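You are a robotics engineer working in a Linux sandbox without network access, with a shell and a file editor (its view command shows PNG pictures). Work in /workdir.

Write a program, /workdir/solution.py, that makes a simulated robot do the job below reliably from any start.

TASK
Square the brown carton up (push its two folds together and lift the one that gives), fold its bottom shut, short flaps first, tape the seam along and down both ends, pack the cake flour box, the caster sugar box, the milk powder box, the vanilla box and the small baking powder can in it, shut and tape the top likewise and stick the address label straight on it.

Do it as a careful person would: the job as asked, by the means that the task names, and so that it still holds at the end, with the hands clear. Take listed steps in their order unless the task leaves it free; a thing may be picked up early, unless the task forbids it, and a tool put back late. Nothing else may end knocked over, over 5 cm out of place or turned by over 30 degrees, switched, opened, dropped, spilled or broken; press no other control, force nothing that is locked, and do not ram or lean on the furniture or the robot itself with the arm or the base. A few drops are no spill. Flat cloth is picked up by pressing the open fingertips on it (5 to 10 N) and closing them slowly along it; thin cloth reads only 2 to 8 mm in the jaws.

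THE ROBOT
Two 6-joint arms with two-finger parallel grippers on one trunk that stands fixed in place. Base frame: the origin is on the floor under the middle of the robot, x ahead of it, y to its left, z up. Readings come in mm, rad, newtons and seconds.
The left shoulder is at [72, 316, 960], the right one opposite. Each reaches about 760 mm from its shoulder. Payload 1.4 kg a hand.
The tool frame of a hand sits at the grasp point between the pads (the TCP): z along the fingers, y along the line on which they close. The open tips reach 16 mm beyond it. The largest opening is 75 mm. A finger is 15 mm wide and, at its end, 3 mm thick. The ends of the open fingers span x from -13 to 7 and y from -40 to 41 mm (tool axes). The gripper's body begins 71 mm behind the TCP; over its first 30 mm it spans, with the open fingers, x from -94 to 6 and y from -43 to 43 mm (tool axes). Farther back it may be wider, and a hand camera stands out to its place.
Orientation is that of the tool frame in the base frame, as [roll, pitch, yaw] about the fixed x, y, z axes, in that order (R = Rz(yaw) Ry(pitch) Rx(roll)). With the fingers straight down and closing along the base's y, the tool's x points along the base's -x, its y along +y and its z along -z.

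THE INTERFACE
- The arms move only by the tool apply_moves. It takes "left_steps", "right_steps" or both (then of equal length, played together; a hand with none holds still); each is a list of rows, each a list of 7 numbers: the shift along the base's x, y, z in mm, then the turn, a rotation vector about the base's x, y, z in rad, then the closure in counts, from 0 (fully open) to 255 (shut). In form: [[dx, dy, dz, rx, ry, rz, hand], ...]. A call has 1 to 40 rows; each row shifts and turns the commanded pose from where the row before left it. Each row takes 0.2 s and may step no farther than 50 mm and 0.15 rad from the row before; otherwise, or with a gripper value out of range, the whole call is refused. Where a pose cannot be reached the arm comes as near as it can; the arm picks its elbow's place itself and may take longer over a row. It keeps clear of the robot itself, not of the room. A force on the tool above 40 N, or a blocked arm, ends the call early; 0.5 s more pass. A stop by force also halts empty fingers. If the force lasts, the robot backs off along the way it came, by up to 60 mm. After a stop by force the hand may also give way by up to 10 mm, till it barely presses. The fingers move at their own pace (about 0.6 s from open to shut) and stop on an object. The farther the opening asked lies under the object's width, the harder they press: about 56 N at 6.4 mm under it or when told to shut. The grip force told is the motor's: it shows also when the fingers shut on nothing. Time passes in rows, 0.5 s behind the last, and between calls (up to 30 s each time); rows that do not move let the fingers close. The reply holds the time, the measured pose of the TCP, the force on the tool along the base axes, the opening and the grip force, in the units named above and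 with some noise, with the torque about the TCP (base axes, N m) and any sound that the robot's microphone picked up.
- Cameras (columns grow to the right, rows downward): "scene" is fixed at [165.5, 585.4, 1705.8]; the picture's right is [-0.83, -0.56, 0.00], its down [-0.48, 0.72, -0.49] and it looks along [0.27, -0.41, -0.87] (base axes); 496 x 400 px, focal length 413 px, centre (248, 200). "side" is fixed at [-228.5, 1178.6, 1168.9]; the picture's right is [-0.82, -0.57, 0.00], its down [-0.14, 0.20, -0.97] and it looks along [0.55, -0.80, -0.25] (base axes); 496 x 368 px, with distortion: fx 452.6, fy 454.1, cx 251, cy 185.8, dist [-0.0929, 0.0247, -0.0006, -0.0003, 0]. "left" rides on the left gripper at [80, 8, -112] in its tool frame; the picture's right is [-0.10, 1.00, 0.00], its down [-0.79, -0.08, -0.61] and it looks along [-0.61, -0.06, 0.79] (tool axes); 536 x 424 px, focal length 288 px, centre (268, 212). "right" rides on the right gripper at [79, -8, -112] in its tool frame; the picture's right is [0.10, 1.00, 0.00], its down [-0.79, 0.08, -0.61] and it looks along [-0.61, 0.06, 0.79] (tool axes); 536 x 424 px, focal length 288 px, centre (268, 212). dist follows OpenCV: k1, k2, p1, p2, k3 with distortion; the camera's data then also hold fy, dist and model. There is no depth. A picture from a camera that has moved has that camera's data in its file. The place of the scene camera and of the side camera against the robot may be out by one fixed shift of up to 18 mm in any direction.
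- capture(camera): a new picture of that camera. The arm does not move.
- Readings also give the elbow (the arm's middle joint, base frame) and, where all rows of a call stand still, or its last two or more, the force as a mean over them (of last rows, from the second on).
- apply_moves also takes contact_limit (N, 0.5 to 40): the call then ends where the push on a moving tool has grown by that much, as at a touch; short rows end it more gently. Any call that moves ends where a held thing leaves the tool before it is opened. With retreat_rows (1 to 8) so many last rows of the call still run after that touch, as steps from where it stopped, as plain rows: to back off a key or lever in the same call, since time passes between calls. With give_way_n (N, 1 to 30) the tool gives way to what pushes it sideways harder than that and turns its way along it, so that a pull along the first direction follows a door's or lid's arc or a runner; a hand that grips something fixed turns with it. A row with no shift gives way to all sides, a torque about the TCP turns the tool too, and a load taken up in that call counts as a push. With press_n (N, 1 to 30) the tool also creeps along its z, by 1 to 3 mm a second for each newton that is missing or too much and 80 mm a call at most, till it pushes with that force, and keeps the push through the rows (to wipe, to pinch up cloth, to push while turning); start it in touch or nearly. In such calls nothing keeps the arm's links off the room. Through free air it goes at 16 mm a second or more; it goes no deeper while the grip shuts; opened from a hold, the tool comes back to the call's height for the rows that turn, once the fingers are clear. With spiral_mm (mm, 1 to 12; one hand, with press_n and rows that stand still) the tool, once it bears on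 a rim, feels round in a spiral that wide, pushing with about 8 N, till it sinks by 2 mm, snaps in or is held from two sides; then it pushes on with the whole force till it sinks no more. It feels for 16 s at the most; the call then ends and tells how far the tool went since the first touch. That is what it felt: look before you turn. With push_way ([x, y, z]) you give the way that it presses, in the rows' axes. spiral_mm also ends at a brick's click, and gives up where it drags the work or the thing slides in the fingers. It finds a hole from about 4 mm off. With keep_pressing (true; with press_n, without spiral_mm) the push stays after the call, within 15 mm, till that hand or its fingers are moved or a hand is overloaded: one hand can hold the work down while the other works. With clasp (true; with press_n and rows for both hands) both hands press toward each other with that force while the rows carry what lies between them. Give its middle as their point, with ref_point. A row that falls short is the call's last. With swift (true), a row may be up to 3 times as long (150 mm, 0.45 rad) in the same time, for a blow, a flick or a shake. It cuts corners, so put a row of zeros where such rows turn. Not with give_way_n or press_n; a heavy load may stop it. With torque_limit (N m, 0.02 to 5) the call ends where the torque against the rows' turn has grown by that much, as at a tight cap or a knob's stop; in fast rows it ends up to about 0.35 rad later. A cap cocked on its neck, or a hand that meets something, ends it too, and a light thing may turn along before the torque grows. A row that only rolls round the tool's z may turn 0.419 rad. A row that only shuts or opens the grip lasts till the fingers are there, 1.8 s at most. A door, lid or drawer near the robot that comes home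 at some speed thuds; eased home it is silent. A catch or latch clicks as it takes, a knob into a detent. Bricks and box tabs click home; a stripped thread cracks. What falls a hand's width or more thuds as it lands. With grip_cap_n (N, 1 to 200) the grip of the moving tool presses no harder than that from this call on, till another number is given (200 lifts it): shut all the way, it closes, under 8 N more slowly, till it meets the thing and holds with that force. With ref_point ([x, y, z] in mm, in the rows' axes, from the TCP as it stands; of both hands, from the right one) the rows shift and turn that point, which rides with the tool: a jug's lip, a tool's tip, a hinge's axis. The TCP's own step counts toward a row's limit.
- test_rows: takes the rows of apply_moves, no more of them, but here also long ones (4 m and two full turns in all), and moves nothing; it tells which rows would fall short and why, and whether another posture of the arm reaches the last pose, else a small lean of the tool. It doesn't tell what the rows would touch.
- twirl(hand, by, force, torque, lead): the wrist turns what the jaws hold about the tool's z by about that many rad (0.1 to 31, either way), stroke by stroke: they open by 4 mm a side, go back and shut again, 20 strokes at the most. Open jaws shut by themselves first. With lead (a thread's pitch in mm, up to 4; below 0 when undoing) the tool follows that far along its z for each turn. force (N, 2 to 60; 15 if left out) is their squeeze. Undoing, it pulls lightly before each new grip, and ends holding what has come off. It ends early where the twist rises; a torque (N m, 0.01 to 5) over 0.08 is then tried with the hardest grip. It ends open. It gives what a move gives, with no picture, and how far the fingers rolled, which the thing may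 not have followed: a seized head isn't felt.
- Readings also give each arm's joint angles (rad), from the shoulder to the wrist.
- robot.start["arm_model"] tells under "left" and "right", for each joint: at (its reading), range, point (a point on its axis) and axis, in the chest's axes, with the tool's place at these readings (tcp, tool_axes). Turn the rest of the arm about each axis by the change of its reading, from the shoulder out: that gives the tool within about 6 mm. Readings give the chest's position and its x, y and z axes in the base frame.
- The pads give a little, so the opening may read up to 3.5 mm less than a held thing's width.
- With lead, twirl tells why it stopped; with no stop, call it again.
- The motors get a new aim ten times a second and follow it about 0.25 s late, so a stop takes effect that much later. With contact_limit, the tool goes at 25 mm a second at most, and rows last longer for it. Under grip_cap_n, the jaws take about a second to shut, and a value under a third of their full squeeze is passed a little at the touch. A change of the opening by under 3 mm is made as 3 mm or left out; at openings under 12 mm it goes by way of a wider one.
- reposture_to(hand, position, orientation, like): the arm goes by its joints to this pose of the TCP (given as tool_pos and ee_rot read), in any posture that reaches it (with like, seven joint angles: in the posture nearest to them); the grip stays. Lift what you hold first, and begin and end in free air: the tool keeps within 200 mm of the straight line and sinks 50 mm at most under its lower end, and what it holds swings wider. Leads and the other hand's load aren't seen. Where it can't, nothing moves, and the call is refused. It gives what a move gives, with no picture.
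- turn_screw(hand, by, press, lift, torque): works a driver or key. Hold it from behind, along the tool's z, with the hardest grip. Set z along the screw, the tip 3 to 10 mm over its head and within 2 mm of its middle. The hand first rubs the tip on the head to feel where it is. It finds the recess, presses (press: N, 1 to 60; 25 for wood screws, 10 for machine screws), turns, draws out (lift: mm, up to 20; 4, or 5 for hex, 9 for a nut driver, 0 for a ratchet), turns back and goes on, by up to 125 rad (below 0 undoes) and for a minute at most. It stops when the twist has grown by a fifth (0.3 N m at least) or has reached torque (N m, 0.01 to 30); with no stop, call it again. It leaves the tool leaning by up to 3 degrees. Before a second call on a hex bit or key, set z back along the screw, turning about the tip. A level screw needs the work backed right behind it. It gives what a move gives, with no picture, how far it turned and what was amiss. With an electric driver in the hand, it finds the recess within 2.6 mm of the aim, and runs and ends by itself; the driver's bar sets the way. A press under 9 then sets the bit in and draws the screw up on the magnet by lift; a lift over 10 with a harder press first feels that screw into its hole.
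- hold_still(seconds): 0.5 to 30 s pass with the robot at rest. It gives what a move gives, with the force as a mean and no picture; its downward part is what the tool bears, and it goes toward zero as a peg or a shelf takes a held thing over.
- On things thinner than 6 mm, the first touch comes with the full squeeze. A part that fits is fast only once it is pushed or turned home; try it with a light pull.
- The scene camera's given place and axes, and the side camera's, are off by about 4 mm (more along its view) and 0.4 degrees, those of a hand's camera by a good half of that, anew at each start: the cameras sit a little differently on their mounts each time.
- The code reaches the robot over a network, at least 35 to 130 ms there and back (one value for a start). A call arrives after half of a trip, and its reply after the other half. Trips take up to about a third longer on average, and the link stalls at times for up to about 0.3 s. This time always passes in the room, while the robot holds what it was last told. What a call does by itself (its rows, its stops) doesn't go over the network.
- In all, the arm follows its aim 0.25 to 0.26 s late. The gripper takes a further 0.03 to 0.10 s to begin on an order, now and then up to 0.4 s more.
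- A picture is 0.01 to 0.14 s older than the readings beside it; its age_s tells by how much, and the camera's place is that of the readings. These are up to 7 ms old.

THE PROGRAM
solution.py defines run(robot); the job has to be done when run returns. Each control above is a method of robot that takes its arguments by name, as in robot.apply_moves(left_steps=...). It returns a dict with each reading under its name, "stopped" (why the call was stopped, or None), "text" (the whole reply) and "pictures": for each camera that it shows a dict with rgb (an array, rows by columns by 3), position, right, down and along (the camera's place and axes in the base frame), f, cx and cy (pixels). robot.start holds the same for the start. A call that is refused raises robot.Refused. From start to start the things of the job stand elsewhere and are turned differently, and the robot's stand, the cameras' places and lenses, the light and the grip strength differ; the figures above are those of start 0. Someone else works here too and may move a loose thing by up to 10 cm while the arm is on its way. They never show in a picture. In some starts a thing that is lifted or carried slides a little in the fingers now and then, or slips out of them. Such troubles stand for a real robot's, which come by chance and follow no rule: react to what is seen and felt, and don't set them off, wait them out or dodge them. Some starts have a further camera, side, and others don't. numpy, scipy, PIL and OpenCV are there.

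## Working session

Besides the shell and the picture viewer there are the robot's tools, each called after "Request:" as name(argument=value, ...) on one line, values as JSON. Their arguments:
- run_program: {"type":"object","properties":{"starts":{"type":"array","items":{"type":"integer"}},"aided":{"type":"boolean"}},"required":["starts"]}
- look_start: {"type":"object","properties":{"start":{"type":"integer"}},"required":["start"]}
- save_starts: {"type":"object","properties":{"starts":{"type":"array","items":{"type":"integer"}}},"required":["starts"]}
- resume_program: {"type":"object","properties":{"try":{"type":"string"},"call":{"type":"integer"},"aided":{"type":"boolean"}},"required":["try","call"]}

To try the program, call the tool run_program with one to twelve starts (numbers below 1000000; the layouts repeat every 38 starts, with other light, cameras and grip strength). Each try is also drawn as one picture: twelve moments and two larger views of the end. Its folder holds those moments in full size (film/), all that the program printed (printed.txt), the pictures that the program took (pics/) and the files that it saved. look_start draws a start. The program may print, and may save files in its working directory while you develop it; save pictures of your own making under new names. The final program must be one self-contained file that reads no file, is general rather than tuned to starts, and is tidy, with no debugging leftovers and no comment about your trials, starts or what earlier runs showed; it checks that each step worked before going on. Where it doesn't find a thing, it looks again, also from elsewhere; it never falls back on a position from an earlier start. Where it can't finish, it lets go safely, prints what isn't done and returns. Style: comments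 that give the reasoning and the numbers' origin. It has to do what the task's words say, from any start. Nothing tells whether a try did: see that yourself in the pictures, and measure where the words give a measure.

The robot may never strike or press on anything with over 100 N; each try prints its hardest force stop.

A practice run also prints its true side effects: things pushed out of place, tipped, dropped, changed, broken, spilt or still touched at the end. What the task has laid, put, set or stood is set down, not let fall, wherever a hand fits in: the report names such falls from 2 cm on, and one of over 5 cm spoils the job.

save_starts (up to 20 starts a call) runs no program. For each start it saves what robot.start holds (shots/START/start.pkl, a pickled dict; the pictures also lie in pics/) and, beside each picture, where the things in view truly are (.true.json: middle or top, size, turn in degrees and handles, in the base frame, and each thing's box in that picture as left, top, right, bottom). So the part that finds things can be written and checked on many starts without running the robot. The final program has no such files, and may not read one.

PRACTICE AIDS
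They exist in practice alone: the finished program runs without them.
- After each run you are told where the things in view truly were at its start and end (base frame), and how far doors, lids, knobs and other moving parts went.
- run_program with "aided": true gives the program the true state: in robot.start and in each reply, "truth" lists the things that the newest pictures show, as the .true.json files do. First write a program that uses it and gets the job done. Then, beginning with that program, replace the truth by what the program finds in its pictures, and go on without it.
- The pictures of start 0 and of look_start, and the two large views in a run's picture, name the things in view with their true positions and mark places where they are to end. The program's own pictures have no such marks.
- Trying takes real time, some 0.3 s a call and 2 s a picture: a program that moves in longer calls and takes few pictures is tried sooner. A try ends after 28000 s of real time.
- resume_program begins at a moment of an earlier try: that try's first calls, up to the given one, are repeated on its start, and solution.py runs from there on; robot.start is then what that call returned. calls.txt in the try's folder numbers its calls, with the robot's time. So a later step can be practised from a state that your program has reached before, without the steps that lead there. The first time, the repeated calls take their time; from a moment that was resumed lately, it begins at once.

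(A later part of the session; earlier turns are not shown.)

Request:
run_program(starts=[36,48,40,60,68,42,56,67,38,61], aided=true)

```text
start 36: the program ran to its end; ended at 1025 s after 517 calls; force stops 0; side effects: none; picture: runs/072_start36/film.png
truly, at the start (base frame, mm): brown carton middle [423.0, 95.0, 742.0], turned -88.0 degrees; cake flour box middle [457.0, 333.0, 764.0], turned -170.0 degrees; brown carton inside top [379.0, 94.0, 818.0], turned -88.0 degrees; caster sugar box middle [442.0, 417.0, 761.0], turned -170.0 degrees; milk powder box middle [472.0, 500.0, 759.0], turned -170.0 degrees; vanilla box middle [455.0, 566.0, 758.0], turned -170.0 degrees; small baking powder can middle [365.0, 514.0, 764.0], turned -170.0 degrees; address label middle [393.0, -417.0, 823.0], turned -88.0 degrees; brown carton back bottom flap middle [338.0, -57.0, 751.0], turned to 0.0 degrees (shut 90.0, open 0.0); brown carton front bottom flap middle [334.0, 92.0, 742.0], turned to 0.0 degrees (shut 90.0, open 0.0); brown carton left bottom flap middle [337.0, 128.0, 748.0], turned to 0.0 degrees (shut 90.0, open 0.0); brown carton back wall middle [427.0, -55.0, 751.0], turned to 178.0 degrees (shut 90.0, open 0.0); brown carton left wall middle [422.0, 130.0, 748.0], turned to 2.0 degrees (shut 90.0, open 0.0); brown carton back top flap middle [516.0, -53.0, 751.0], turned to 0.0 degrees (shut 90.0, open 0.0); brown carton front top flap middle [512.0, 97.0, 742.0], turned to 0.0 degrees (shut 90.0, open 0.0); brown carton left top flap middle [507.0, 132.0, 748.0], turned to 0.0 degrees (shut 90.0, open 0.0)
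truly, at the end (base frame, mm): brown carton middle [532.0, 79.0, 866.0], turned 110.0 degrees; cake flour box middle [457.0, 333.0, 764.0], turned -170.0 degrees; brown carton inside top [460.0, 52.0, 911.0], turned 110.0 degrees; caster sugar box middle [442.0, 417.0, 761.0], turned -170.0 degrees; milk powder box middle [472.0, 500.0, 759.0], turned -170.0 degrees; vanilla box middle [455.0, 566.0, 758.0], turned -170.0 degrees; small baking powder can middle [365.0, 514.0, 764.0], turned -170.0 degrees; address label middle [393.0, -417.0, 823.0], turned -88.0 degrees; brown carton back bottom flap middle [421.0, 45.0, 917.0], turned to 90.3 degrees (shut 90.0, open 0.0); brown carton left bottom flap middle [486.0, -14.0, 913.0], turned to 90.1 degrees (shut 90.0, open 0.0); brown carton right bottom flap middle [432.0, 124.0, 913.0], turned to 90.1 degrees (shut 90.0, open 0.0); brown carton back wall middle [386.0, 31.0, 866.0], turned to 92.5 degrees (shut 90.0, open 0.0); brown carton front bottom flap middle [496.0, 66.0, 917.0], turned to 90.3 degrees (shut 90.0, open 0.0); brown carton left wall middle [497.0, -50.0, 866.0], turned to 87.5 degrees (shut 90.0, open 0.0); brown carton right wall middle [420.0, 160.0, 866.0], turned to 87.5 degrees (shut 90.0, open 0.0); brown carton back top flap middle [386.0, 31.0, 778.0], turned to 0.0 degrees (shut 90.0, open 0.0)
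truly, parts that move: brown carton back bottom flap turns from 90 (shut) to 0 (open) degrees: 0 at the start, -2.8 to 90.4 on the way, 90.3 at the end; brown carton front bottom flap turns from 90 (shut) to 0 (open) degrees: 0 at the start, -1.3 to 90.3 on the way, 90.3 at the end; brown carton left bottom flap turns from 90 (shut) to 0 (open) degrees: 0 at the start, -0.2 to 143.8 on the way, 90.1 at the end; brown carton back wall turns from 90 (shut) to 0 (open) degrees: 178 at the start, 45 to 178 on the way, 92.5 at the end; brown carton left wall turns from 90 (shut) to 0 (open) degrees: 2 at the start, 2 to 135 on the way, 87.5 at the end; brown carton back top flap turns from 90 (shut) to 0 (open) degrees: 0 at the start, 0 to 7.2 on the way, 0 at the end; brown carton front top flap turns from 90 (shut) to 0 (open) degrees: 0 at the start, 0 to 1.9 on the way, 1.2 at the end; brown carton left top flap turns from 90 (shut) to 0 (open) degrees: 0 at the start, 0 to 1.3 on the way, 1.2 at the end

start 48: the program ran to its end; ended at 646 s after 319 calls; force stops 0; side effects: none; picture: runs/072_start48/film.png
truly, at the start (base frame, mm): brown carton middle [501.0, 2.0, 742.0], turned -90.0 degrees; cake flour box middle [638.0, 292.0, 764.0], turned -91.0 degrees; brown carton inside top [456.0, 2.0, 818.0], turned -90.0 degrees; caster sugar box middle [553.0, 293.0, 761.0], turned -91.0 degrees; milk powder box middle [477.0, 339.0, 759.0], turned -91.0 degrees; vanilla box middle [409.0, 335.0, 758.0], turned -91.0 degrees; small baking powder can middle [443.0, 237.0, 764.0], turned -91.0 degrees; address label middle [482.0, -496.0, 823.0], turned -86.0 degrees; label feeder middle [508.0, -495.0, 785.0], turned -86.0 degrees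; brown carton right bottom flap middle [417.0, -184.0, 744.0], turned to -0.0 degrees (shut 90.0, open 0.0); tape board middle [562.0, -419.0, 744.0], turned -86.0 degrees; red tape gun middle [561.0, -344.0, 777.0], turned 4.0 degrees; brown carton back bottom flap middle [413.0, -149.0, 751.0], turned to 0.0 degrees (shut 90.0, open 0.0); brown carton right wall middle [502.0, -183.0, 744.0], turned to 2.0 degrees (shut 90.0, open 0.0); brown carton back wall middle [502.0, -148.0, 751.0], turned to 178.0 degrees (shut 90.0, open 0.0); white goods tray middle [528.0, 294.0, 746.0], turned -91.0 degrees
truly, at the end (base frame, mm): brown carton middle [428.0, -23.0, 866.0], turned -68.0 degrees; cake flour box middle [638.0, 292.0, 764.0], turned -91.0 degrees; brown carton inside top [499.0, 5.0, 911.0], turned -68.0 degrees; caster sugar box middle [553.0, 293.0, 761.0], turned -91.0 degrees; milk powder box middle [477.0, 339.0, 759.0], turned -91.0 degrees; vanilla box middle [409.0, 335.0, 758.0], turned -91.0 degrees; small baking powder can middle [443.0, 237.0, 764.0], turned -91.0 degrees; address label middle [482.0, -496.0, 823.0], turned -86.0 degrees; brown carton front bottom flap middle [463.0, -9.0, 917.0], turned to 90.3 degrees (shut 90.0, open 0.0); brown carton left bottom flap middle [472.0, 71.0, 913.0], turned to 90.1 degrees (shut 90.0, open 0.0); brown carton right bottom flap middle [529.0, -65.0, 913.0], turned to 90.1 degrees (shut 90.0, open 0.0); brown carton left wall middle [459.0, 107.0, 866.0], turned to 87.9 degrees (shut 90.0, open 0.0); brown carton right wall middle [542.0, -101.0, 866.0], turned to 87.9 degrees (shut 90.0, open 0.0); brown carton back bottom flap middle [537.0, 15.0, 917.0], turned to 90.3 degrees (shut 90.0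, open 0.0); brown carton front top flap middle [428.0, -23.0, 778.0], turned to -0.4 degrees (shut 90.0, open 0.0); brown carton back wall middle [573.0, 29.0, 866.0], turned to 92.1 degrees (shut 90.0, open 0.0)
truly, parts that move: brown carton right bottom flap turns from 90 (shut) to 0 (open) degrees: -0 at the start, -0 to 144.5 on the way, 90.1 at the end; brown carton back bottom flap turns from 90 (shut) to 0 (open) degrees: 0 at the start, -2.6 to 90.3 on the way, 90.3 at the end; brown carton right wall turns from 90 (shut) to 0 (open) degrees: 2 at the start, 2 to 135 on the way, 87.9 at the end; brown carton back wall turns from 90 (shut) to 0 (open) degrees: 178 at the start, 45 to 178 on the way, 92.1 at the end; brown carton right top flap turns from 90 (shut) to 0 (open) degrees: -0 at the start, -0 to -0 on the way, -0 at the end; brown carton left bottom flap turns from 90 (shut) to 0 (open) degrees: 0 at the start, 0 to 144.1 on the way, 90.1 at the end; brown carton front bottom flap turns from 90 (shut) to 0 (open) degrees: 0 at the start, -1.4 to 90.3 on the way, 90.3 at the end; brown carton left wall turns from 90 (shut) to 0 (open) degrees: 2 at the start, 2 to 135 on the way, 87.9 at the end

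start 40: the program ran to its end; ended at 413 s after 181 calls; force stops 0; side effects: none; picture: runs/072_start40/film.png
truly, at the start (base frame, mm): brown carton middle [401.0, -24.0, 742.0], turned -81.0 degrees; cake flour box middle [505.0, 275.0, 764.0], turned -90.0 degrees; brown carton inside top [357.0, -31.0, 818.0], turned -81.0 degrees; caster sugar box middle [420.0, 275.0, 761.0], turned -90.0 degrees; milk powder box middle [343.0, 320.0, 759.0], turned -90.0 degrees; vanilla box middle [275.0, 315.0, 758.0], turned -90.0 degrees; small baking powder can middle [310.0, 217.0, 764.0], turned -90.0 degrees; address label middle [343.0, -560.0, 823.0], turned -80.0 degrees; brown carton back bottom flap middle [336.0, -186.0, 751.0], turned to 0.0 degrees (shut 90.0, open 0.0); brown carton front bottom flap middle [313.0, -38.0, 742.0], turned to 0.0 degrees (shut 90.0, open 0.0); brown carton left bottom flap middle [311.0, -3.0, 748.0], turned to 0.0 degrees (shut 90.0, open 0.0); white goods tray middle [395.0, 275.0, 746.0], turned -90.0 degrees; brown carton back wall middle [423.0, -172.0, 751.0], turned to 178.0 degrees (shut 90.0, open 0.0); brown carton right bottom flap middle [345.0, -220.0, 744.0], turned to -0.0 degrees (shut 90.0, open 0.0); brown carton left wall middle [395.0, 10.0, 748.0], turned to 2.0 degrees (shut 90.0, open 0.0); brown carton right wall middle [429.0, -207.0, 744.0], turned to 2.0 degrees (shut 90.0, open 0.0)
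truly, at the end (base frame, mm): brown carton middle [345.0, -35.0, 866.0], turned -61.0 degrees; cake flour box middle [506.0, 276.0, 764.0], turned -90.0 degrees; brown carton inside top [413.0, 3.0, 911.0], turned -61.0 degrees; caster sugar box middle [421.0, 276.0, 761.0], turned -90.0 degrees; milk powder box middle [345.0, 322.0, 759.0], turned -88.0 degrees; vanilla box middle [276.0, 316.0, 758.0], turned -90.0 degrees; small baking powder can middle [313.0, 226.0, 764.0], turned -92.0 degrees; address label middle [343.0, -560.0, 823.0], turned -80.0 degrees; brown carton left bottom flap middle [368.0, 77.0, 951.0], turned to 8.3 degrees (shut 90.0, open 0.0); brown carton front bottom flap middle [345.0, -35.0, 955.0], turned to -1.3 degrees (shut 90.0, open 0.0); brown carton right bottom flap middle [471.0, -106.0, 951.0], turned to 12.2 degrees (shut 90.0, open 0.0); brown carton left wall middle [366.0, 82.0, 866.0], turned to 74.9 degrees (shut 90.0, open 0.0); brown carton back bottom flap middle [495.0, 4.0, 955.0], turned to -1.1 degrees (shut 90.0, open 0.0); brown carton right wall middle [474.0, -114.0, 866.0], turned to 74.9 degrees (shut 90.0, open 0.0); brown carton back wall middle [494.0, 3.0, 866.0], turned to 105.1 degrees (shut 90.0, open 0.0); brown carton left top flap middle [366.0, 85.0, 782.0], turned to -4.0 degrees (shut 90.0, open 0.0)
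truly, parts that move: brown carton back bottom flap turns from 90 (shut) to 0 (open) degrees: 0 at the start, -7.2 to 3 on the way, -1.1 at the end; brown carton front bottom flap turns from 90 (shut) to 0 (open) degrees: 0 at the start, -4.1 to 0.2 on the way, -1.3 at the end; brown carton left bottom flap turns from 90 (shut) to 0 (open) degrees: 0 at the start, 0 to 24.9 on the way, 8.3 at the end; brown carton back wall turns from 90 (shut) to 0 (open) degrees: 178 at the start, 45 to 178 on the way, 105.1 at the end; brown carton right bottom flap turns from 90 (shut) to 0 (open) degrees: -0 at the start, -0.1 to 34.1 on the way, 12.2 at the end; brown carton left wall turns from 90 (shut) to 0 (open) degrees: 2 at the start, 2 to 135 on the way, 74.9 at the end; brown carton right wall turns from 90 (shut) to 0 (open) degrees: 2 at the start, 2 to 135 on the way, 74.9 at the end; brown carton right top flap turns from 90 (shut) to 0 (open) degrees: -0 at the start, -0 to -0 on the way, -0 at the end

start 60: the program ran to its end; ended at 877 s after 437 calls; force stops 0; side effects: none; picture: runs/072_start60/film.png
truly, at the start (base frame, mm): brown carton middle [365.0, 70.0, 742.0], turned -82.0 degrees; cake flour box middle [328.0, 282.0, 764.0], turned -177.0 degrees; brown carton inside top [321.0, 64.0, 818.0], turned -82.0 degrees; caster sugar box middle [324.0, 367.0, 761.0], turned -177.0 degrees; milk powder box middle [366.0, 446.0, 759.0], turned -177.0 degrees; vanilla box middle [357.0, 514.0, 758.0], turned -177.0 degrees; small baking powder can middle [261.0, 474.0, 764.0], turned -177.0 degrees; address label middle [290.0, -458.0, 823.0], turned -89.0 degrees; brown carton front bottom flap middle [277.0, 58.0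, 742.0], turned to 0.0 degrees (shut 90.0, open 0.0); brown carton left bottom flap middle [276.0, 93.0, 748.0], turned to 0.0 degrees (shut 90.0, open 0.0); brown carton left wall middle [360.0, 105.0, 748.0], turned to 2.0 degrees (shut 90.0, open 0.0); brown carton back bottom flap middle [299.0, -90.0, 751.0], turned to 0.0 degrees (shut 90.0, open 0.0); brown carton back wall middle [386.0, -78.0, 751.0], turned to 178.0 degrees (shut 90.0, open 0.0); brown carton right bottom flap middle [307.0, -125.0, 744.0], turned to -0.0 degrees (shut 90.0, open 0.0); white goods tray middle [323.0, 392.0, 746.0], turned -177.0 degrees; brown carton left top flap middle [445.0, 117.0, 748.0], turned to 0.0 degrees (shut 90.0, open 0.0)
truly, at the end (base frame, mm): brown carton middle [446.0, 14.0, 866.0], turned 102.0 degrees; cake flour box middle [328.0, 282.0, 764.0], turned -177.0 degrees; brown carton inside top [371.0, -2.0, 911.0], turned 102.0 degrees; caster sugar box middle [324.0, 367.0, 761.0], turned -177.0 degrees; milk powder box middle [366.0, 446.0, 759.0], turned -177.0 degrees; vanilla box middle [357.0, 514.0, 758.0], turned -177.0 degrees; small baking powder can middle [261.0, 474.0, 764.0], turned -177.0 degrees; address label middle [290.0, -458.0, 823.0], turned -89.0 degrees; brown carton back bottom flap middle [332.0, -6.0, 917.0], turned to 90.3 degrees (shut 90.0, open 0.0); brown carton right bottom flap middle [354.0, 72.0, 913.0], turned to 90.0 degrees (shut 90.0, open 0.0); brown carton left bottom flap middle [387.0, -72.0, 913.0], turned to 90.2 degrees (shut 90.0, open 0.0); brown carton back wall middle [295.0, -14.0, 866.0], turned to 91.5 degrees (shut 90.0, open 0.0); brown carton left wall middle [394.0, -110.0, 866.0], turned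 to 88.5 degrees (shut 90.0, open 0.0); brown carton right wall middle [347.0, 109.0, 866.0], turned to 88.5 degrees (shut 90.0, open 0.0); brown carton front bottom flap middle [409.0, 6.0, 917.0], turned to 90.3 degrees (shut 90.0, open 0.0); brown carton back top flap middle [295.0, -14.0, 778.0], turned to 0.5 degrees (shut 90.0, open 0.0)
truly, parts that move: brown carton front bottom flap turns from 90 (shut) to 0 (open) degrees: 0 at the start, -1.4 to 90.3 on the way, 90.3 at the end; brown carton left bottom flap turns from 90 (shut) to 0 (open) degrees: 0 at the start, 0 to 139.2 on the way, 90.2 at the end; brown carton left wall turns from 90 (shut) to 0 (open) degrees: 2 at the start, 2 to 135 on the way, 88.5 at the end; brown carton back bottom flap turns from 90 (shut) to 0 (open) degrees: 0 at the start, -3.2 to 90.3 on the way, 90.3 at the end; brown carton back wall turns from 90 (shut) to 0 (open) degrees: 178 at the start, 45 to 178 on the way, 91.5 at the end; brown carton right bottom flap turns from 90 (shut) to 0 (open) degrees: -0 at the start, -0 to 146.2 on the way, 90 at the end; brown carton left top flap turns from 90 (shut) to 0 (open) degrees: 0 at the start, 0 to 0 on the way, 0 at the end; brown carton right wall turns from 90 (shut) to 0 (open) degrees: 2 at the start, 2 to 135 on the way, 88.5 at the end

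start 68: the program ran to its end; ended at 436 s after 220 calls; force stops 0; side effects: none; picture: runs/072_start68/film.png
truly, at the start (base frame, mm): brown carton middle [469.0, -35.0, 742.0], turned -110.0 degrees; cake flour box middle [426.0, 235.0, 764.0], turned 176.0 degrees; brown carton inside top [427.0, -20.0, 818.0], turned -110.0 degrees; caster sugar box middle [432.0, 320.0, 761.0], turned 176.0 degrees; milk powder box middle [483.0, 394.0, 759.0], turned 176.0 degrees; vanilla box middle [483.0, 462.0, 758.0], turned 176.0 degrees; small baking powder can middle [382.0, 434.0, 764.0], turned 176.0 degrees; address label middle [455.0, -553.0, 823.0], turned -85.0 degrees; label feeder middle [481.0, -550.0, 785.0], turned -85.0 degrees; red tape gun middle [531.0, -398.0, 777.0], turned 5.0 degrees; brown carton right wall middle [407.0, -210.0, 744.0], turned to 2.0 degrees (shut 90.0, open 0.0); brown carton right bottom flap middle [327.0, -181.0, 744.0], turned to -0.0 degrees (shut 90.0, open 0.0); tape board middle [534.0, -474.0, 744.0], turned -85.0 degrees; white goods tray middle [434.0, 345.0, 746.0], turned 176.0 degrees; brown carton back wall middle [419.0, -176.0, 751.0], turned to 178.0 degrees (shut 90.0, open 0.0); brown carton back bottom flap middle [335.0, -147.0, 751.0], turned to 0.0 degrees (shut 90.0, open 0.0)
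truly, at the end (base frame, mm): brown carton middle [433.0, -51.0, 866.0], turned -70.0 degrees; cake flour box middle [426.0, 235.0, 764.0], turned 176.0 degrees; brown carton inside top [505.0, -26.0, 911.0], turned -70.0 degrees; caster sugar box middle [432.0, 320.0, 761.0], turned 176.0 degrees; milk powder box middle [483.0, 394.0, 759.0], turned 176.0 degrees; vanilla box middle [483.0, 462.0, 758.0], turned 176.0 degrees; small baking powder can middle [382.0, 434.0, 764.0], turned 176.0 degrees; address label middle [455.0, -553.0, 823.0], turned -85.0 degrees; brown carton front bottom flap middle [459.0, -42.0, 943.0], turned to 46.8 degrees (shut 90.0, open 0.0); brown carton left bottom flap middle [480.0, 42.0, 915.0], turned to 87.7 degrees (shut 90.0, open 0.0); brown carton right bottom flap middle [531.0, -96.0, 915.0], turned to 87.7 degrees (shut 90.0, open 0.0); brown carton back bottom flap middle [552.0, -12.0, 943.0], turned to 46.9 degrees (shut 90.0, open 0.0); brown carton left wall middle [468.0, 78.0, 866.0], turned to 88.8 degrees (shut 90.0, open 0.0); brown carton right wall middle [543.0, -132.0, 866.0], turned to 88.8 degrees (shut 90.0, open 0.0); brown carton front top flap middle [434.0, -51.0, 778.0], turned to 1.4 degrees (shut 90.0, open 0.0); brown carton back wall middle [579.0, -3.0, 866.0], turned to 91.2 degrees (shut 90.0, open 0.0)
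truly, parts that move: brown carton right wall turns from 90 (shut) to 0 (open) degrees: 2 at the start, 2 to 135 on the way, 88.8 at the end; brown carton right bottom flap turns from 90 (shut) to 0 (open) degrees: -0 at the start, -0 to 141.4 on the way, 87.7 at the end; brown carton back wall turns from 90 (shut) to 0 (open) degrees: 178 at the start, 45 to 178 on the way, 91.2 at the end; brown carton back bottom flap turns from 90 (shut) to 0 (open) degrees: 0 at the start, -1.4 to 80.7 on the way, 46.9 at the end; brown carton right top flap turns from 90 (shut) to 0 (open) degrees: -0 at the start, -0 to 0.2 on the way, 0.2 at the end; brown carton back top flap turns from 90 (shut) to 0 (open) degrees: 0 at the start, 0 to 6.8 on the way, 6.8 at the end; brown carton left bottom flap turns from 90 (shut) to 0 (open) degrees: 0 at the start, 0 to 143.4 on the way, 87.7 at the end; brown carton front bottom flap turns from 90 (shut) to 0 (open) degrees: 0 at the start, -1.5 to 80.4 on the way, 46.8 at the end

start 42: the program ran to its end; ended at 267 s after 130 calls; force stops 0; side effects: none; picture: runs/072_start42/film.png
truly, at the start (base frame, mm): brown carton middle [515.0, 36.0, 742.0], turned -120.0 degrees; cake flour box middle [606.0, 319.0, 764.0], turned -90.0 degrees; brown carton inside top [477.0, 58.0, 818.0], turned -120.0 degrees; caster sugar box middle [521.0, 318.0, 761.0], turned -90.0 degrees; milk powder box middle [444.0, 363.0, 759.0], turned -90.0 degrees; vanilla box middle [376.0, 357.0, 758.0], turned -90.0 degrees; small baking powder can middle [412.0, 260.0, 764.0], turned -90.0 degrees; address label middle [410.0, -506.0, 823.0], turned -90.0 degrees; label feeder middle [436.0, -506.0, 785.0], turned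 -90.0 degrees; tape board middle [495.0, -434.0, 744.0], turned -90.0 degrees; red tape gun middle [499.0, -359.0, 777.0], turned 0.0 degrees; brown carton left bottom flap middle [460.0, 109.0, 748.0], turned to 0.0 degrees (shut 90.0, open 0.0); white goods tray middle [496.0, 318.0, 746.0], turned -90.0 degrees; brown carton front bottom flap middle [439.0, 81.0, 742.0], turned to 0.0 degrees (shut 90.0, open 0.0); brown carton right wall middle [422.0, -124.0, 744.0], turned to 2.0 degrees (shut 90.0, open 0.0); brown carton left wall middle [533.0, 66.0, 748.0], turned to 2.0 degrees (shut 90.0, open 0.0)
truly, at the end (base frame, mm): brown carton middle [545.0, 28.0, 742.0], turned -114.0 degrees; cake flour box middle [606.0, 319.0, 764.0], turned -90.0 degrees; brown carton inside top [505.0, 46.0, 818.0], turned -114.0 degrees; caster sugar box middle [521.0, 318.0, 761.0], turned -90.0 degrees; milk powder box middle [444.0, 363.0, 759.0], turned -90.0 degrees; vanilla box middle [376.0, 357.0, 758.0], turned -90.0 degrees; small baking powder can middle [412.0, 260.0, 764.0], turned -90.0 degrees; address label middle [410.0, -506.0, 823.0], turned -90.0 degrees; brown carton back bottom flap middle [464.0, 63.0, 895.0], turned to 0.0 degrees (shut 90.0, open 0.0); brown carton back wall middle [545.0, 27.0, 895.0], turned to 90.5 degrees (shut 90.0, open 0.0); brown carton right wall middle [500.0, -75.0, 819.0], turned to 89.5 degrees (shut 90.0, open 0.0); brown carton right bottom flap middle [422.0, -40.0, 818.0], turned to 0.0 degrees (shut 90.0, open 0.0); brown carton back top flap middle [626.0, -9.0, 895.0], turned to 0.0 degrees (shut 90.0, open 0.0); brown carton right top flap middle [578.0, -109.0, 818.0], turned to 0.0 degrees (shut 90.0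, open 0.0); brown carton left bottom flap middle [512.0, 164.0, 819.0], turned to 1.3 degrees (shut 90.0, open 0.0); brown carton front bottom flap middle [464.0, 64.0, 742.0], turned to 1.0 degrees (shut 90.0, open 0.0)
truly, parts that move: brown carton left bottom flap turns from 90 (shut) to 0 (open) degrees: 0 at the start, 0 to 1.3 on the way, 1.3 at the end; brown carton front bottom flap turns from 90 (shut) to 0 (open) degrees: 0 at the start, 0 to 1 on the way, 1 at the end; brown carton right wall turns from 90 (shut) to 0 (open) degrees: 2 at the start, 2 to 132.9 on the way, 89.5 at the end; brown carton left wall turns from 90 (shut) to 0 (open) degrees: 2 at the start, 2 to 132.9 on the way, 89.5 at the end; brown carton right top flap turns from 90 (shut) to 0 (open) degrees: -0 at the start, -0 to -0 on the way, 0 at the end; brown carton back top flap turns from 90 (shut) to 0 (open) degrees: 0 at the start, 0 to 0 on the way, 0 at the end; brown carton back wall turns from 90 (shut) to 0 (open) degrees: 178 at the start, 47.1 to 178 on the way, 90.5 at the end; brown carton right bottom flap turns from 90 (shut) to 0 (open) degrees: -0 at the start, -0 to -0 on the way, 0 at the end

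start 56: the program ran to its end; ended at 208 s after 126 calls; force stops 0; side effects: none; picture: runs/072_start56/film.png
truly, at the start (base frame, mm): brown carton middle [338.0, 49.0, 742.0], turned -96.0 degrees; cake flour box middle [307.0, 325.0, 764.0], turned -178.0 degrees; brown carton inside top [294.0, 53.0, 818.0], turned -96.0 degrees; caster sugar box middle [304.0, 410.0, 761.0], turned -178.0 degrees; milk powder box middle [346.0, 489.0, 759.0], turned -178.0 degrees; vanilla box middle [338.0, 557.0, 758.0], turned -178.0 degrees; small baking powder can middle [242.0, 518.0, 764.0], turned -178.0 degrees; address label middle [320.0, -459.0, 823.0], turned -90.0 degrees; white goods tray middle [303.0, 435.0, 746.0], turned -178.0 degrees; brown carton front bottom flap middle [250.0, 58.0, 742.0], turned to 0.0 degrees (shut 90.0, open 0.0); brown carton left bottom flap middle [257.0, 92.0, 748.0], turned to 0.0 degrees (shut 90.0, open 0.0); brown carton left wall middle [341.0, 84.0, 748.0], turned to 2.0 degrees (shut 90.0, open 0.0); brown carton back bottom flap middle [235.0, -91.0, 751.0], turned to 0.0 degrees (shut 90.0, open 0.0); brown carton back wall middle [323.0, -100.0, 751.0], turned to 178.0 degrees (shut 90.0, open 0.0); brown carton right bottom flap middle [235.0, -127.0, 744.0], turned to -0.0 degrees (shut 90.0, open 0.0); brown carton right wall middle [320.0, -135.0, 744.0], turned to 2.0 degrees (shut 90.0, open 0.0)
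truly, at the end (base frame, mm): cake flour box middle [307.0, 325.0, 764.0], turned -178.0 degrees; brown carton inside top [381.0, 76.0, 818.0], turned -84.0 degrees; caster sugar box middle [304.0, 410.0, 761.0], turned -178.0 degrees; milk powder box middle [346.0, 489.0, 759.0], turned -178.0 degrees; vanilla box middle [338.0, 557.0, 758.0], turned -178.0 degrees; small baking powder can middle [242.0, 518.0, 764.0], turned -178.0 degrees; address label middle [320.0, -459.0, 823.0], turned -90.0 degrees; brown carton back bottom flap middle [352.0, -78.0, 751.0], turned to 0.0 degrees (shut 90.0, open 0.0); brown carton right bottom flap middle [359.0, -112.0, 744.0], turned to -0.0 degrees (shut 90.0, open 0.0); brown carton left bottom flap middle [338.0, 107.0, 748.0], turned to 0.0 degrees (shut 90.0, open 0.0); brown carton front bottom flap middle [337.0, 71.0, 742.0], turned to 0.0 degrees (shut 90.0, open 0.0); brown carton back wall middle [440.0, -69.0, 751.0], turned to 178.0 degrees (shut 90.0, open 0.0); brown carton right wall middle [444.0, -104.0, 744.0], turned to 2.0 degrees (shut 90.0, open 0.0); brown carton left wall middle [422.0, 115.0, 748.0], turned to 2.0 degrees (shut 90.0, open 0.0); brown carton back top flap middle [529.0, -60.0, 751.0], turned to 0.0 degrees (shut 90.0, open 0.0); brown carton left top flap middle [507.0, 124.0, 748.0], turned to 0.0 degrees (shut 90.0, open 0.0)
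truly, parts that move: brown carton front bottom flap turns from 90 (shut) to 0 (open) degrees: 0 at the start, 0 to 0 on the way, 0 at the end; brown carton left bottom flap turns from 90 (shut) to 0 (open) degrees: 0 at the start, 0 to 0 on the way, 0 at the end; brown carton left wall turns from 90 (shut) to 0 (open) degrees: 2 at the start, 2 to 2 on the way, 2 at the end; brown carton back bottom flap turns from 90 (shut) to 0 (open) degrees: 0 at the start, 0 to 0 on the way, 0 at the end; brown carton back wall turns from 90 (shut) to 0 (open) degrees: 178 at the start, 178 to 178 on the way, 178 at the end; brown carton right bottom flap turns from 90 (shut) to 0 (open) degrees: -0 at the start, -0 to -0 on the way, -0 at the end; brown carton right wall turns from 90 (shut) to 0 (open) degrees: 2 at the start, 2 to 2 on the way, 2 at the end; brown carton right top flap turns from 90 (shut) to 0 (open) degrees: -0 at the start, -0 to -0 on the way, -0 at the end

start 67: the program ran to its end; ended at 397 s after 174 calls; force stops 0; side effects: none; picture: runs/072_start67/film.png
truly, at the start (base frame, mm): brown carton middle [398.0, 133.0, 742.0], turned -93.0 degrees; cake flour box middle [532.0, 420.0, 764.0], turned -80.0 degrees; brown carton inside top [353.0, 136.0, 818.0], turned -93.0 degrees; caster sugar box middle [449.0, 404.0, 761.0], turned -80.0 degrees; milk powder box middle [365.0, 435.0, 759.0], turned -80.0 degrees; vanilla box middle [299.0, 418.0, 758.0], turned -80.0 degrees; small baking powder can middle [351.0, 328.0, 764.0], turned -80.0 degrees; address label middle [345.0, -355.0, 823.0], turned -97.0 degrees; label feeder middle [371.0, -358.0, 785.0], turned -97.0 degrees; tape board middle [439.0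, -295.0, 744.0], turned -97.0 degrees; red tape gun middle [452.0, -220.0, 777.0], turned -7.0 degrees; white goods tray middle [424.0, 400.0, 746.0], turned -80.0 degrees; brown carton left bottom flap middle [315.0, 173.0, 748.0], turned to 0.0 degrees (shut 90.0, open 0.0); brown carton left wall middle [400.0, 168.0, 748.0], turned to 2.0 degrees (shut 90.0, open 0.0); brown carton right bottom flap middle [302.0, -46.0, 744.0], turned to -0.0 degrees (shut 90.0, open 0.0); brown carton right wall middle [387.0, -52.0, 744.0], turned to 2.0 degrees (shut 90.0, open 0.0)
truly, at the end (base frame, mm): brown carton middle [384.0, -116.0, 874.0], turned 27.0 degrees; cake flour box middle [532.0, 420.0, 764.0], turned -80.0 degrees; brown carton inside top [348.0, -46.0, 915.0], turned 27.0 degrees; caster sugar box middle [449.0, 405.0, 761.0], turned -80.0 degrees; milk powder box middle [365.0, 435.0, 759.0], turned -80.0 degrees; vanilla box middle [299.0, 418.0, 758.0], turned -80.0 degrees; small baking powder can middle [350.0, 328.0, 764.0], turned -80.0 degrees; address label middle [345.0, -355.0, 823.0], turned -97.0 degrees; brown carton back bottom flap middle [305.0, 27.0, 954.0], turned to -7.9 degrees (shut 90.0, open 0.0); brown carton left bottom flap middle [246.0, -96.0, 955.0], turned to 1.1 degrees (shut 90.0, open 0.0); brown carton front bottom flap middle [382.0, -112.0, 963.0], turned to 0.2 degrees (shut 90.0, open 0.0); brown carton left wall middle [247.0, -100.0, 870.0], turned to 91.9 degrees (shut 90.0, open 0.0); brown carton back wall middle [309.0, 18.0, 866.0], turned to 88.1 degrees (shut 90.0, open 0.0); brown carton right bottom flap middle [444.0, 6.0, 955.0], turned to -0.1 degrees (shut 90.0, open 0.0); brown carton right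 wall middle [446.0, 2.0, 870.0], turned to 91.9 degrees (shut 90.0, open 0.0); brown carton left top flap middle [250.0, -104.0, 786.0], turned to 0.9 degrees (shut 90.0, open 0.0)
truly, parts that move: brown carton left bottom flap turns from 90 (shut) to 0 (open) degrees: 0 at the start, 0 to 5.7 on the way, 1.1 at the end; brown carton left wall turns from 90 (shut) to 0 (open) degrees: 2 at the start, 2 to 135 on the way, 91.9 at the end; brown carton right bottom flap turns from 90 (shut) to 0 (open) degrees: -0 at the start, -0.1 to -0 on the way, -0.1 at the end; brown carton right wall turns from 90 (shut) to 0 (open) degrees: 2 at the start, 2 to 135 on the way, 91.9 at the end; brown carton front bottom flap turns from 90 (shut) to 0 (open) degrees: 0 at the start, 0 to 0.2 on the way, 0.2 at the end; brown carton left top flap turns from 90 (shut) to 0 (open) degrees: 0 at the start, 0 to 0.9 on the way, 0.9 at the end; brown carton back bottom flap turns from 90 (shut) to 0 (open) degrees: 0 at the start, -10.7 to 1.6 on the way, -7.9 at the end; brown carton back wall turns from 90 (shut) to 0 (open) degrees: 178 at the start, 45 to 178 on the way, 88.1 at the end

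start 38: the program ran to its end; ended at 406 s after 172 calls; force stops 0; side effects: none; picture: runs/072_start38/film.png
truly, at the start (base frame, mm): brown carton middle [504.0, 95.0, 742.0], turned -100.0 degrees; cake flour box middle [462.0, 544.0, 764.0], turned 18.0 degrees; brown carton inside top [460.0, 103.0, 818.0], turned -100.0 degrees; caster sugar box middle [489.0, 463.0, 761.0], turned 18.0 degrees; milk powder box middle [470.0, 376.0, 759.0], turned 18.0 degrees; vanilla box middle [496.0, 313.0, 758.0], turned 18.0 degrees; small baking powder can middle [579.0, 377.0, 764.0], turned 18.0 degrees; address label middle [480.0, -429.0, 823.0], turned -81.0 degrees; brown carton back bottom flap middle [390.0, -37.0, 751.0], turned to 0.0 degrees (shut 90.0, open 0.0); brown carton right bottom flap middle [388.0, -72.0, 744.0], turned to -0.0 degrees (shut 90.0, open 0.0); brown carton front bottom flap middle [417.0, 111.0, 742.0], turned to 0.0 degrees (shut 90.0, open 0.0); brown carton back wall middle [478.0, -52.0, 751.0], turned to 178.0 degrees (shut 90.0, open 0.0); brown carton right wall middle [471.0, -87.0, 744.0], turned to 2.0 degrees (shut 90.0, open 0.0); brown carton left bottom flap middle [427.0, 145.0, 748.0], turned to 0.0 degrees (shut 90.0, open 0.0); brown carton left wall middle [510.0, 130.0, 748.0], turned to 2.0 degrees (shut 90.0, open 0.0); brown carton back top flap middle [565.0, -68.0, 751.0], turned to 0.0 degrees (shut 90.0, open 0.0)
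truly, at the end (base frame, mm): brown carton middle [399.0, -18.0, 866.0], turned -74.0 degrees; cake flour box middle [462.0, 544.0, 764.0], turned 18.0 degrees; brown carton inside top [472.0, 4.0, 911.0], turned -74.0 degrees; caster sugar box middle [489.0, 463.0, 761.0], turned 18.0 degrees; milk powder box middle [470.0, 376.0, 759.0], turned 18.0 degrees; vanilla box middle [496.0, 313.0, 758.0], turned 18.0 degrees; small baking powder can middle [579.0, 377.0, 764.0], turned 18.0 degrees; address label middle [480.0, -429.0, 823.0], turned -81.0 degrees; brown carton front bottom flap middle [399.0, -18.0, 955.0], turned to 0.5 degrees (shut 90.0, open 0.0); brown carton left bottom flap middle [445.0, 92.0, 951.0], turned to 0.1 degrees (shut 90.0, open 0.0); brown carton right bottom flap middle [506.0, -123.0, 951.0], turned to -0.1 degrees (shut 90.0, open 0.0); brown carton left wall middle [445.0, 92.0, 866.0], turned to 75.3 degrees (shut 90.0, open 0.0); brown carton back bottom flap middle [551.0, -13.0, 955.0], turned to 1.2 degrees (shut 90.0, open 0.0); brown carton right wall middle [506.0, -123.0, 866.0], turned to 75.3 degrees (shut 90.0, open 0.0); brown carton back wall middle [552.0, -13.0, 866.0], turned to 104.7 degrees (shut 90.0, open 0.0); brown carton front top flap middle [399.0, -17.0, 778.0], turned to 1.5 degrees (shut 90.0, open 0.0)
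truly, parts that move: brown carton back bottom flap turns from 90 (shut) to 0 (open) degrees: 0 at the start, -4.7 to 3.2 on the way, 1.2 at the end; brown carton right bottom flap turns from 90 (shut) to 0 (open) degrees: -0 at the start, -0.1 to -0 on the way, -0.1 at the end; brown carton front bottom flap turns from 90 (shut) to 0 (open) degrees: 0 at the start, 0 to 0.5 on the way, 0.5 at the end; brown carton back wall turns from 90 (shut) to 0 (open) degrees: 178 at the start, 45 to 178 on the way, 104.7 at the end; brown carton right wall turns from 90 (shut) to 0 (open) degrees: 2 at the start, 2 to 135 on the way, 75.3 at the end; brown carton left bottom flap turns from 90 (shut) to 0 (open) degrees: 0 at the start, 0 to 0.1 on the way, 0.1 at the end; brown carton left wall turns from 90 (shut) to 0 (open) degrees: 2 at the start, 2 to 135 on the way, 75.3 at the end; brown carton back top flap turns from 90 (shut) to 0 (open) degrees: 0 at the start, 0 to 1.5 on the way, 1.1 at the end

start 61: the program ran to its end; ended at 382 s after 181 calls; force stops 0; side effects: none; picture: runs/072_start61/film.png
truly, at the start (base frame, mm): brown carton middle [450.0, 188.0, 742.0], turned -90.0 degrees; cake flour box middle [605.0, 475.0, 764.0], turned -90.0 degrees; brown carton inside top [406.0, 188.0, 818.0], turned -90.0 degrees; caster sugar box middle [520.0, 475.0, 761.0], turned -90.0 degrees; milk powder box middle [443.0, 520.0, 759.0], turned -90.0 degrees; vanilla box middle [375.0, 515.0, 758.0], turned -90.0 degrees; small baking powder can middle [410.0, 417.0, 764.0], turned -90.0 degrees; address label middle [437.0, -339.0, 823.0], turned -87.0 degrees; brown carton back bottom flap middle [362.0, 38.0, 751.0], turned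 to 0.0 degrees (shut 90.0, open 0.0); brown carton back wall middle [451.0, 38.0, 751.0], turned to 178.0 degrees (shut 90.0, open 0.0); brown carton front bottom flap middle [361.0, 187.0, 742.0], turned to 0.0 degrees (shut 90.0, open 0.0); brown carton left bottom flap middle [365.0, 223.0, 748.0], turned to 0.0 degrees (shut 90.0, open 0.0); white goods tray middle [495.0, 475.0, 746.0], turned -90.0 degrees; brown carton left wall middle [450.0, 223.0, 748.0], turned to 2.0 degrees (shut 90.0, open 0.0); brown carton back top flap middle [540.0, 38.0, 751.0], turned to 0.0 degrees (shut 90.0, open 0.0); brown carton left top flap middle [535.0, 223.0, 748.0], turned to 0.0 degrees (shut 90.0, open 0.0)
truly, at the end (base frame, mm): brown carton middle [351.0, 57.0, 866.0], turned -59.0 degrees; cake flour box middle [605.0, 475.0, 764.0], turned -90.0 degrees; brown carton inside top [417.0, 97.0, 911.0], turned -59.0 degrees; caster sugar box middle [520.0, 475.0, 761.0], turned -90.0 degrees; milk powder box middle [443.0, 520.0, 759.0], turned -90.0 degrees; vanilla box middle [375.0, 515.0, 758.0], turned -90.0 degrees; small baking powder can middle [410.0, 417.0, 764.0], turned -90.0 degrees; address label middle [437.0, -339.0, 823.0], turned -87.0 degrees; brown carton front bottom flap middle [351.0, 57.0, 955.0], turned to 0.2 degrees (shut 90.0, open 0.0); brown carton left bottom flap middle [371.0, 156.0, 951.0], turned to 2.6 degrees (shut 90.0, open 0.0); brown carton right bottom flap middle [484.0, -31.0, 951.0], turned to 5.3 degrees (shut 90.0, open 0.0); brown carton left wall middle [371.0, 158.0, 866.0], turned to 61.7 degrees (shut 90.0, open 0.0); brown carton back bottom flap middle [508.0, 69.0, 955.0], turned to -6.6 degrees (shut 90.0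, open 0.0); brown carton right wall middle [484.0, -34.0, 866.0], turned to 61.7 degrees (shut 90.0, open 0.0); brown carton back wall middle [504.0, 66.0, 866.0], turned to 118.3 degrees (shut 90.0, open 0.0); brown carton front top flap middle [352.0, 58.0, 778.0], turned to 1.5 degrees (shut 90.0, open 0.0)
truly, parts that move: brown carton back bottom flap turns from 90 (shut) to 0 (open) degrees: 0 at the start, -11.5 to 2.8 on the way, -6.6 at the end; brown carton back wall turns from 90 (shut) to 0 (open) degrees: 178 at the start, 45 to 178 on the way, 118.3 at the end; brown carton front bottom flap turns from 90 (shut) to 0 (open) degrees: 0 at the start, -7.9 to 0.2 on the way, 0.2 at the end; brown carton left bottom flap turns from 90 (shut) to 0 (open) degrees: 0 at the start, 0 to 9.6 on the way, 2.6 at the end; brown carton left wall turns from 90 (shut) to 0 (open) degrees: 2 at the start, 2 to 135 on the way, 61.7 at the end; brown carton back top flap turns from 90 (shut) to 0 (open) degrees: 0 at the start, -0.2 to 0.1 on the way, 0.1 at the end; brown carton left top flap turns from 90 (shut) to 0 (open) degrees: 0 at the start, -1.4 to 0 on the way, -1.2 at the end; brown carton right bottom flap turns from 90 (shut) to 0 (open) degrees: -0 at the start, -0 to 5.5 on the way, 5.3 at the end
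```

```bash
cd /workdir
for s in 36 48 60 68; do echo "=== $s"; grep -v -E "^(frame|edge|-- find|-- ready)|release_gun" runs/072_start$s/log.txt | sed -e 's/While trying to/WTT/' -e 's/ carton (/ (/' -e 's/ m0\./ m./' -e 's/cpu [0-9]*s == //' | awk '/^#/ && !/BAD/ && n++>=0 {sub(/ [0-9]+s d\(.*/,"")} {print}' | cut -c1-150 | tail -n +3; done
```

```text
=== 36
   ! 100 carry_to:19 stopped in row 4 (left hand): the held thing left the tool; the commanded pose is now the measured one
#100 carry_to:19 (418,40,866) az115 sk90 0,0,0,0 m.21/2v 6s  BAD
WTT stand the carton up: stopped in row 4 (left hand): the held thing left the tool; the commanded pose is now the measured one.
#105 attempt:11 (295,103,868) az160 sk93 2,-2,-0,-1 m.66/2v
-- standing it up ck4 call 106 t221
#120 carry_to:19 (419,48,866) az114 sk88 -0,-2,1,-1 m.63/2v
#132 fold_short_flaps:17 (423,49,866) az116 sk87 92,94,2,-5 m.62/2v
#148 crease:31 (427,50,867) az116 sk88 90,91,43,-3 m.59/2v
#164 crease:31 (429,50,866) az116 sk88 90,89,42,29 m.57/2v
#176 flatten:15 (432,50,867) az115 sk87 88,89,41,48 m.57/2v
-- folding the bottom shut ck5 call 177 t389
   tape .............   tape .####
   tape .............   tape .####
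WTT tape the seam: the tape has not taken everywhere.
#230 attempt:11 (432,51,866) az115 sk87 92,88,42,54 m.59/2v 1s d(1,3,0) r(0,1,0.3) sk-1 3,-1,-11,1 BAD
   tape #######......   tape #####
   tape #######...###   tape #####
WTT tape the seam: the tape has not taken everywhere.
#283 attempt:11 (433,51,867) az115 sk87 90,90,90,90 m.57/2v
   tape ########.....   tape #####
   tape #############   tape #####
#335 tape_right_half:12 (433,51,866) az115 sk88 90,90,90,90 m.57/2v
#347 act:7 (445,62,867) az-146 sk88 90,90,90,90 m.56/2v
#359 act:7 (443,50,867) az-70 sk87 90,90,90,90 m.55/2v
   tape ########.....   tape #####
   tape ########.####   tape #####
WTT tape the seam's other half: the tape has not taken everywhere.
#412 attempt:11 (442,51,867) az110 sk87 90,90,90,90 m.56/2v
   tape ########.....   tape #####
   tape ########....#   tape #####
WTT tape the seam's other half: the tape has not taken everywhere.
#465 attempt:11 (442,51,867) az110 sk87 90,90,90,90 m.56/2v
   tape ########.....   tape #####
   tape ########..###   tape #####
WTT tape the seam's other half: the tape has not taken everywhere.
#516 attempt:11 (444,51,867) az110 sk87 90,90,90,90 m.56/2v
FAILED taping the bottom Trouble("could not tape the seam's other half") ['tape_bottom:2562', 'tape_seam:2108', 'attempt:1496']
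=== 48
#101 carry_to:19 (480,9,867) az111 sk83 0,-0,2,0 m.66/2v
-- standing it up ck4 call 102 t212
#114 fold_short_flaps:17 (488,7,864) az113 sk88 90,93,1,-7 m.61/2v
#130 crease:31 (493,10,865) az113 sk88 91,88,43,-4 m.58/2v
#146 crease:31 (496,10,864) az113 sk89 88,86,42,29 m.56/2v
#158 flatten:15 (502,8,863) az113 sk88 88,86,45,47 m.55/2v
-- folding the bottom shut ck5 call 159 t352
   tape ########.....   tape #####
   tape ########.....   tape #####
WTT tape the seam: the tape has not taken everywhere.
#212 attempt:11 (502,11,864) az113 sk88 90,90,90,90 m.58/2v
   tape #######......   tape #####
   tape #######......   tape #####
WTT tape the seam: the tape has not taken everywhere.
#265 attempt:11 (503,11,864) az113 sk88 90,90,90,90 m.57/2v
   tape #######......   tape #####
   tape ########.....   tape #####
WTT tape the seam: the tape has not taken everywhere.
#318 attempt:11 (503,11,865) az113 sk88 90,90,90,90 m.57/2v
FAILED taping the bottom Trouble('could not tape the seam') ['tape_bottom:2562', 'tape_seam:2106', 'attempt:1496']
=== 60
WTT square the carton up: the hands have no room for the next step.
#69 find_lying:1 (364,-30,746) az91 sk2 0,0,0,0 m.62/2v
#84 find_lying:1 (368,-42,748) az85 sk2 0,0,0,0 m.63/2v
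   low open_folds:2 (-10,) -3
#115 find_lying:1 (392,43,818) az88 sk93 0,0,0,0 m.58/2v
-- squaring the carton up ck3 call 116 t218
#132 carry_to:19 (380,-12,865) az105 sk87 -1,-0,1,-1 m.63/2v
-- standing it up ck4 call 133 t252
#145 fold_short_flaps:17 (381,-11,863) az106 sk87 85,89,1,-5 m.61/2v
#161 crease:31 (389,-9,865) az106 sk88 90,91,42,-3 m.57/2v
#177 crease:31 (396,-10,864) az107 sk88 87,88,42,30 m.56/2v
#189 flatten:15 (398,-11,864) az107 sk88 87,88,43,48 m.57/2v
-- folding the bottom shut ck5 call 190 t390
   tape #######......   tape #####
   tape #############   tape #####
#242 tape_right_half:12 (401,-10,864) az106 sk88 90,90,90,90 m.57/2v
#254 act:7 (422,46,863) az-159 sk89 90,90,90,90 m.56/2v
#268 act:7 (356,-14,863) az-89 sk88 90,90,90,90 m.57/2v
#280 act:7 (371,1,863) az-78 sk88 90,90,90,90 m.56/2v
   tape #######......   tape #####
   tape #######.....#   tape #####
WTT tape the seam's other half: the tape has not taken everywhere.
#333 attempt:11 (372,2,864) az102 sk88 90,90,90,90 m.55/2v
   tape ######.......   tape #####
   tape #######......   tape #####
WTT tape the seam's other half: the tape has not taken everywhere.
#385 attempt:11 (371,2,863) az102 sk88 90,90,90,90 m.56/2v
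   tape #######......   tape #####
   tape ########.....   tape #####
WTT tape the seam's other half: the tape has not taken everywhere.
#436 attempt:11 (371,2,863) az102 sk88 90,90,90,90 m.55/2v
FAILED taping the bottom Trouble("could not tape the seam's other half") ['tape_bottom:2562', 'tape_seam:2108', 'attempt:1496']
=== 68
#99 carry_to:19 (480,-6,866) az110 sk83 0,-0,1,0 m.65/2v
-- standing it up ck4 call 100 t205
#112 fold_short_flaps:17 (486,-7,865) az112 sk87 88,86,-0,-6 m.62/2v
#128 crease:31 (493,-5,865) az113 sk88 90,86,41,-3 m.60/2v
#144 crease:31 (501,-7,864) az113 sk89 87,85,40,29 m.56/2v
#156 flatten:15 (507,-8,864) az112 sk89 88,86,45,47 m.59/2v
-- folding the bottom shut ck5 call 157 t349
   c 161 grip_gun:3 [25.] d(-2,-4,1) yaw8.5 tilt0 
WTT take the tape gun: the fingers missed the gun's handle.
#172 attempt:11 gun (628,-382,778) az-71 m.96/1v
WTT take the tape gun: the right arm cannot reach [ 582. -369.  887.].
#176 attempt:11 gun (629,-380,777) az-71 m.95/1v
WTT take the tape gun: the right arm cannot reach [ 578. -373.  897.].
#180 attempt:11 gun (629,-380,777) az-71 m.95/1v
WTT tape the seam: could not take the tape gun.
#185 attempt:11 (507,-8,863) az112 sk89 88,85,45,47 m.59/2v
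WTT take the tape gun: the right arm cannot reach [ 585. -300.  908.].
#189 attempt:11 gun (628,-383,777) az-71 m.95/1v
WTT take the tape gun: the right arm cannot reach [ 578. -375.  897.].
#193 attempt:11 gun (628,-383,777) az-71 m.95/1v
WTT take the tape gun: the right arm cannot reach [ 578. -375.  897.].
#197 attempt:11 gun (629,-381,778) az-71 m.95/1v
WTT tape the seam: could not take the tape gun.
#202 attempt:11 (507,-8,863) az112 sk89 88,85,45,47 m.58/2v
WTT take the tape gun: the right arm cannot reach [ 585. -301.  908.].
#206 attempt:11 gun (629,-383,777) az-71 m.94/1v
WTT take the tape gun: the right arm cannot reach [ 578. -375.  897.].
#210 attempt:11 gun (629,-382,778) az-71 m.94/1v
WTT take the tape gun: the right arm cannot reach [ 578. -375.  897.].
#214 attempt:11 gun (628,-382,777) az-71 m.96/1v
WTT tape the seam: could not take the tape gun.
#219 attempt:11 (507,-7,862) az112 sk89 88,85,45,47 m.59/2v
FAILED taping the bottom Trouble('could not tape the seam') ['tape_bottom:2562', 'tape_seam:2106', 'attempt:1496']
```

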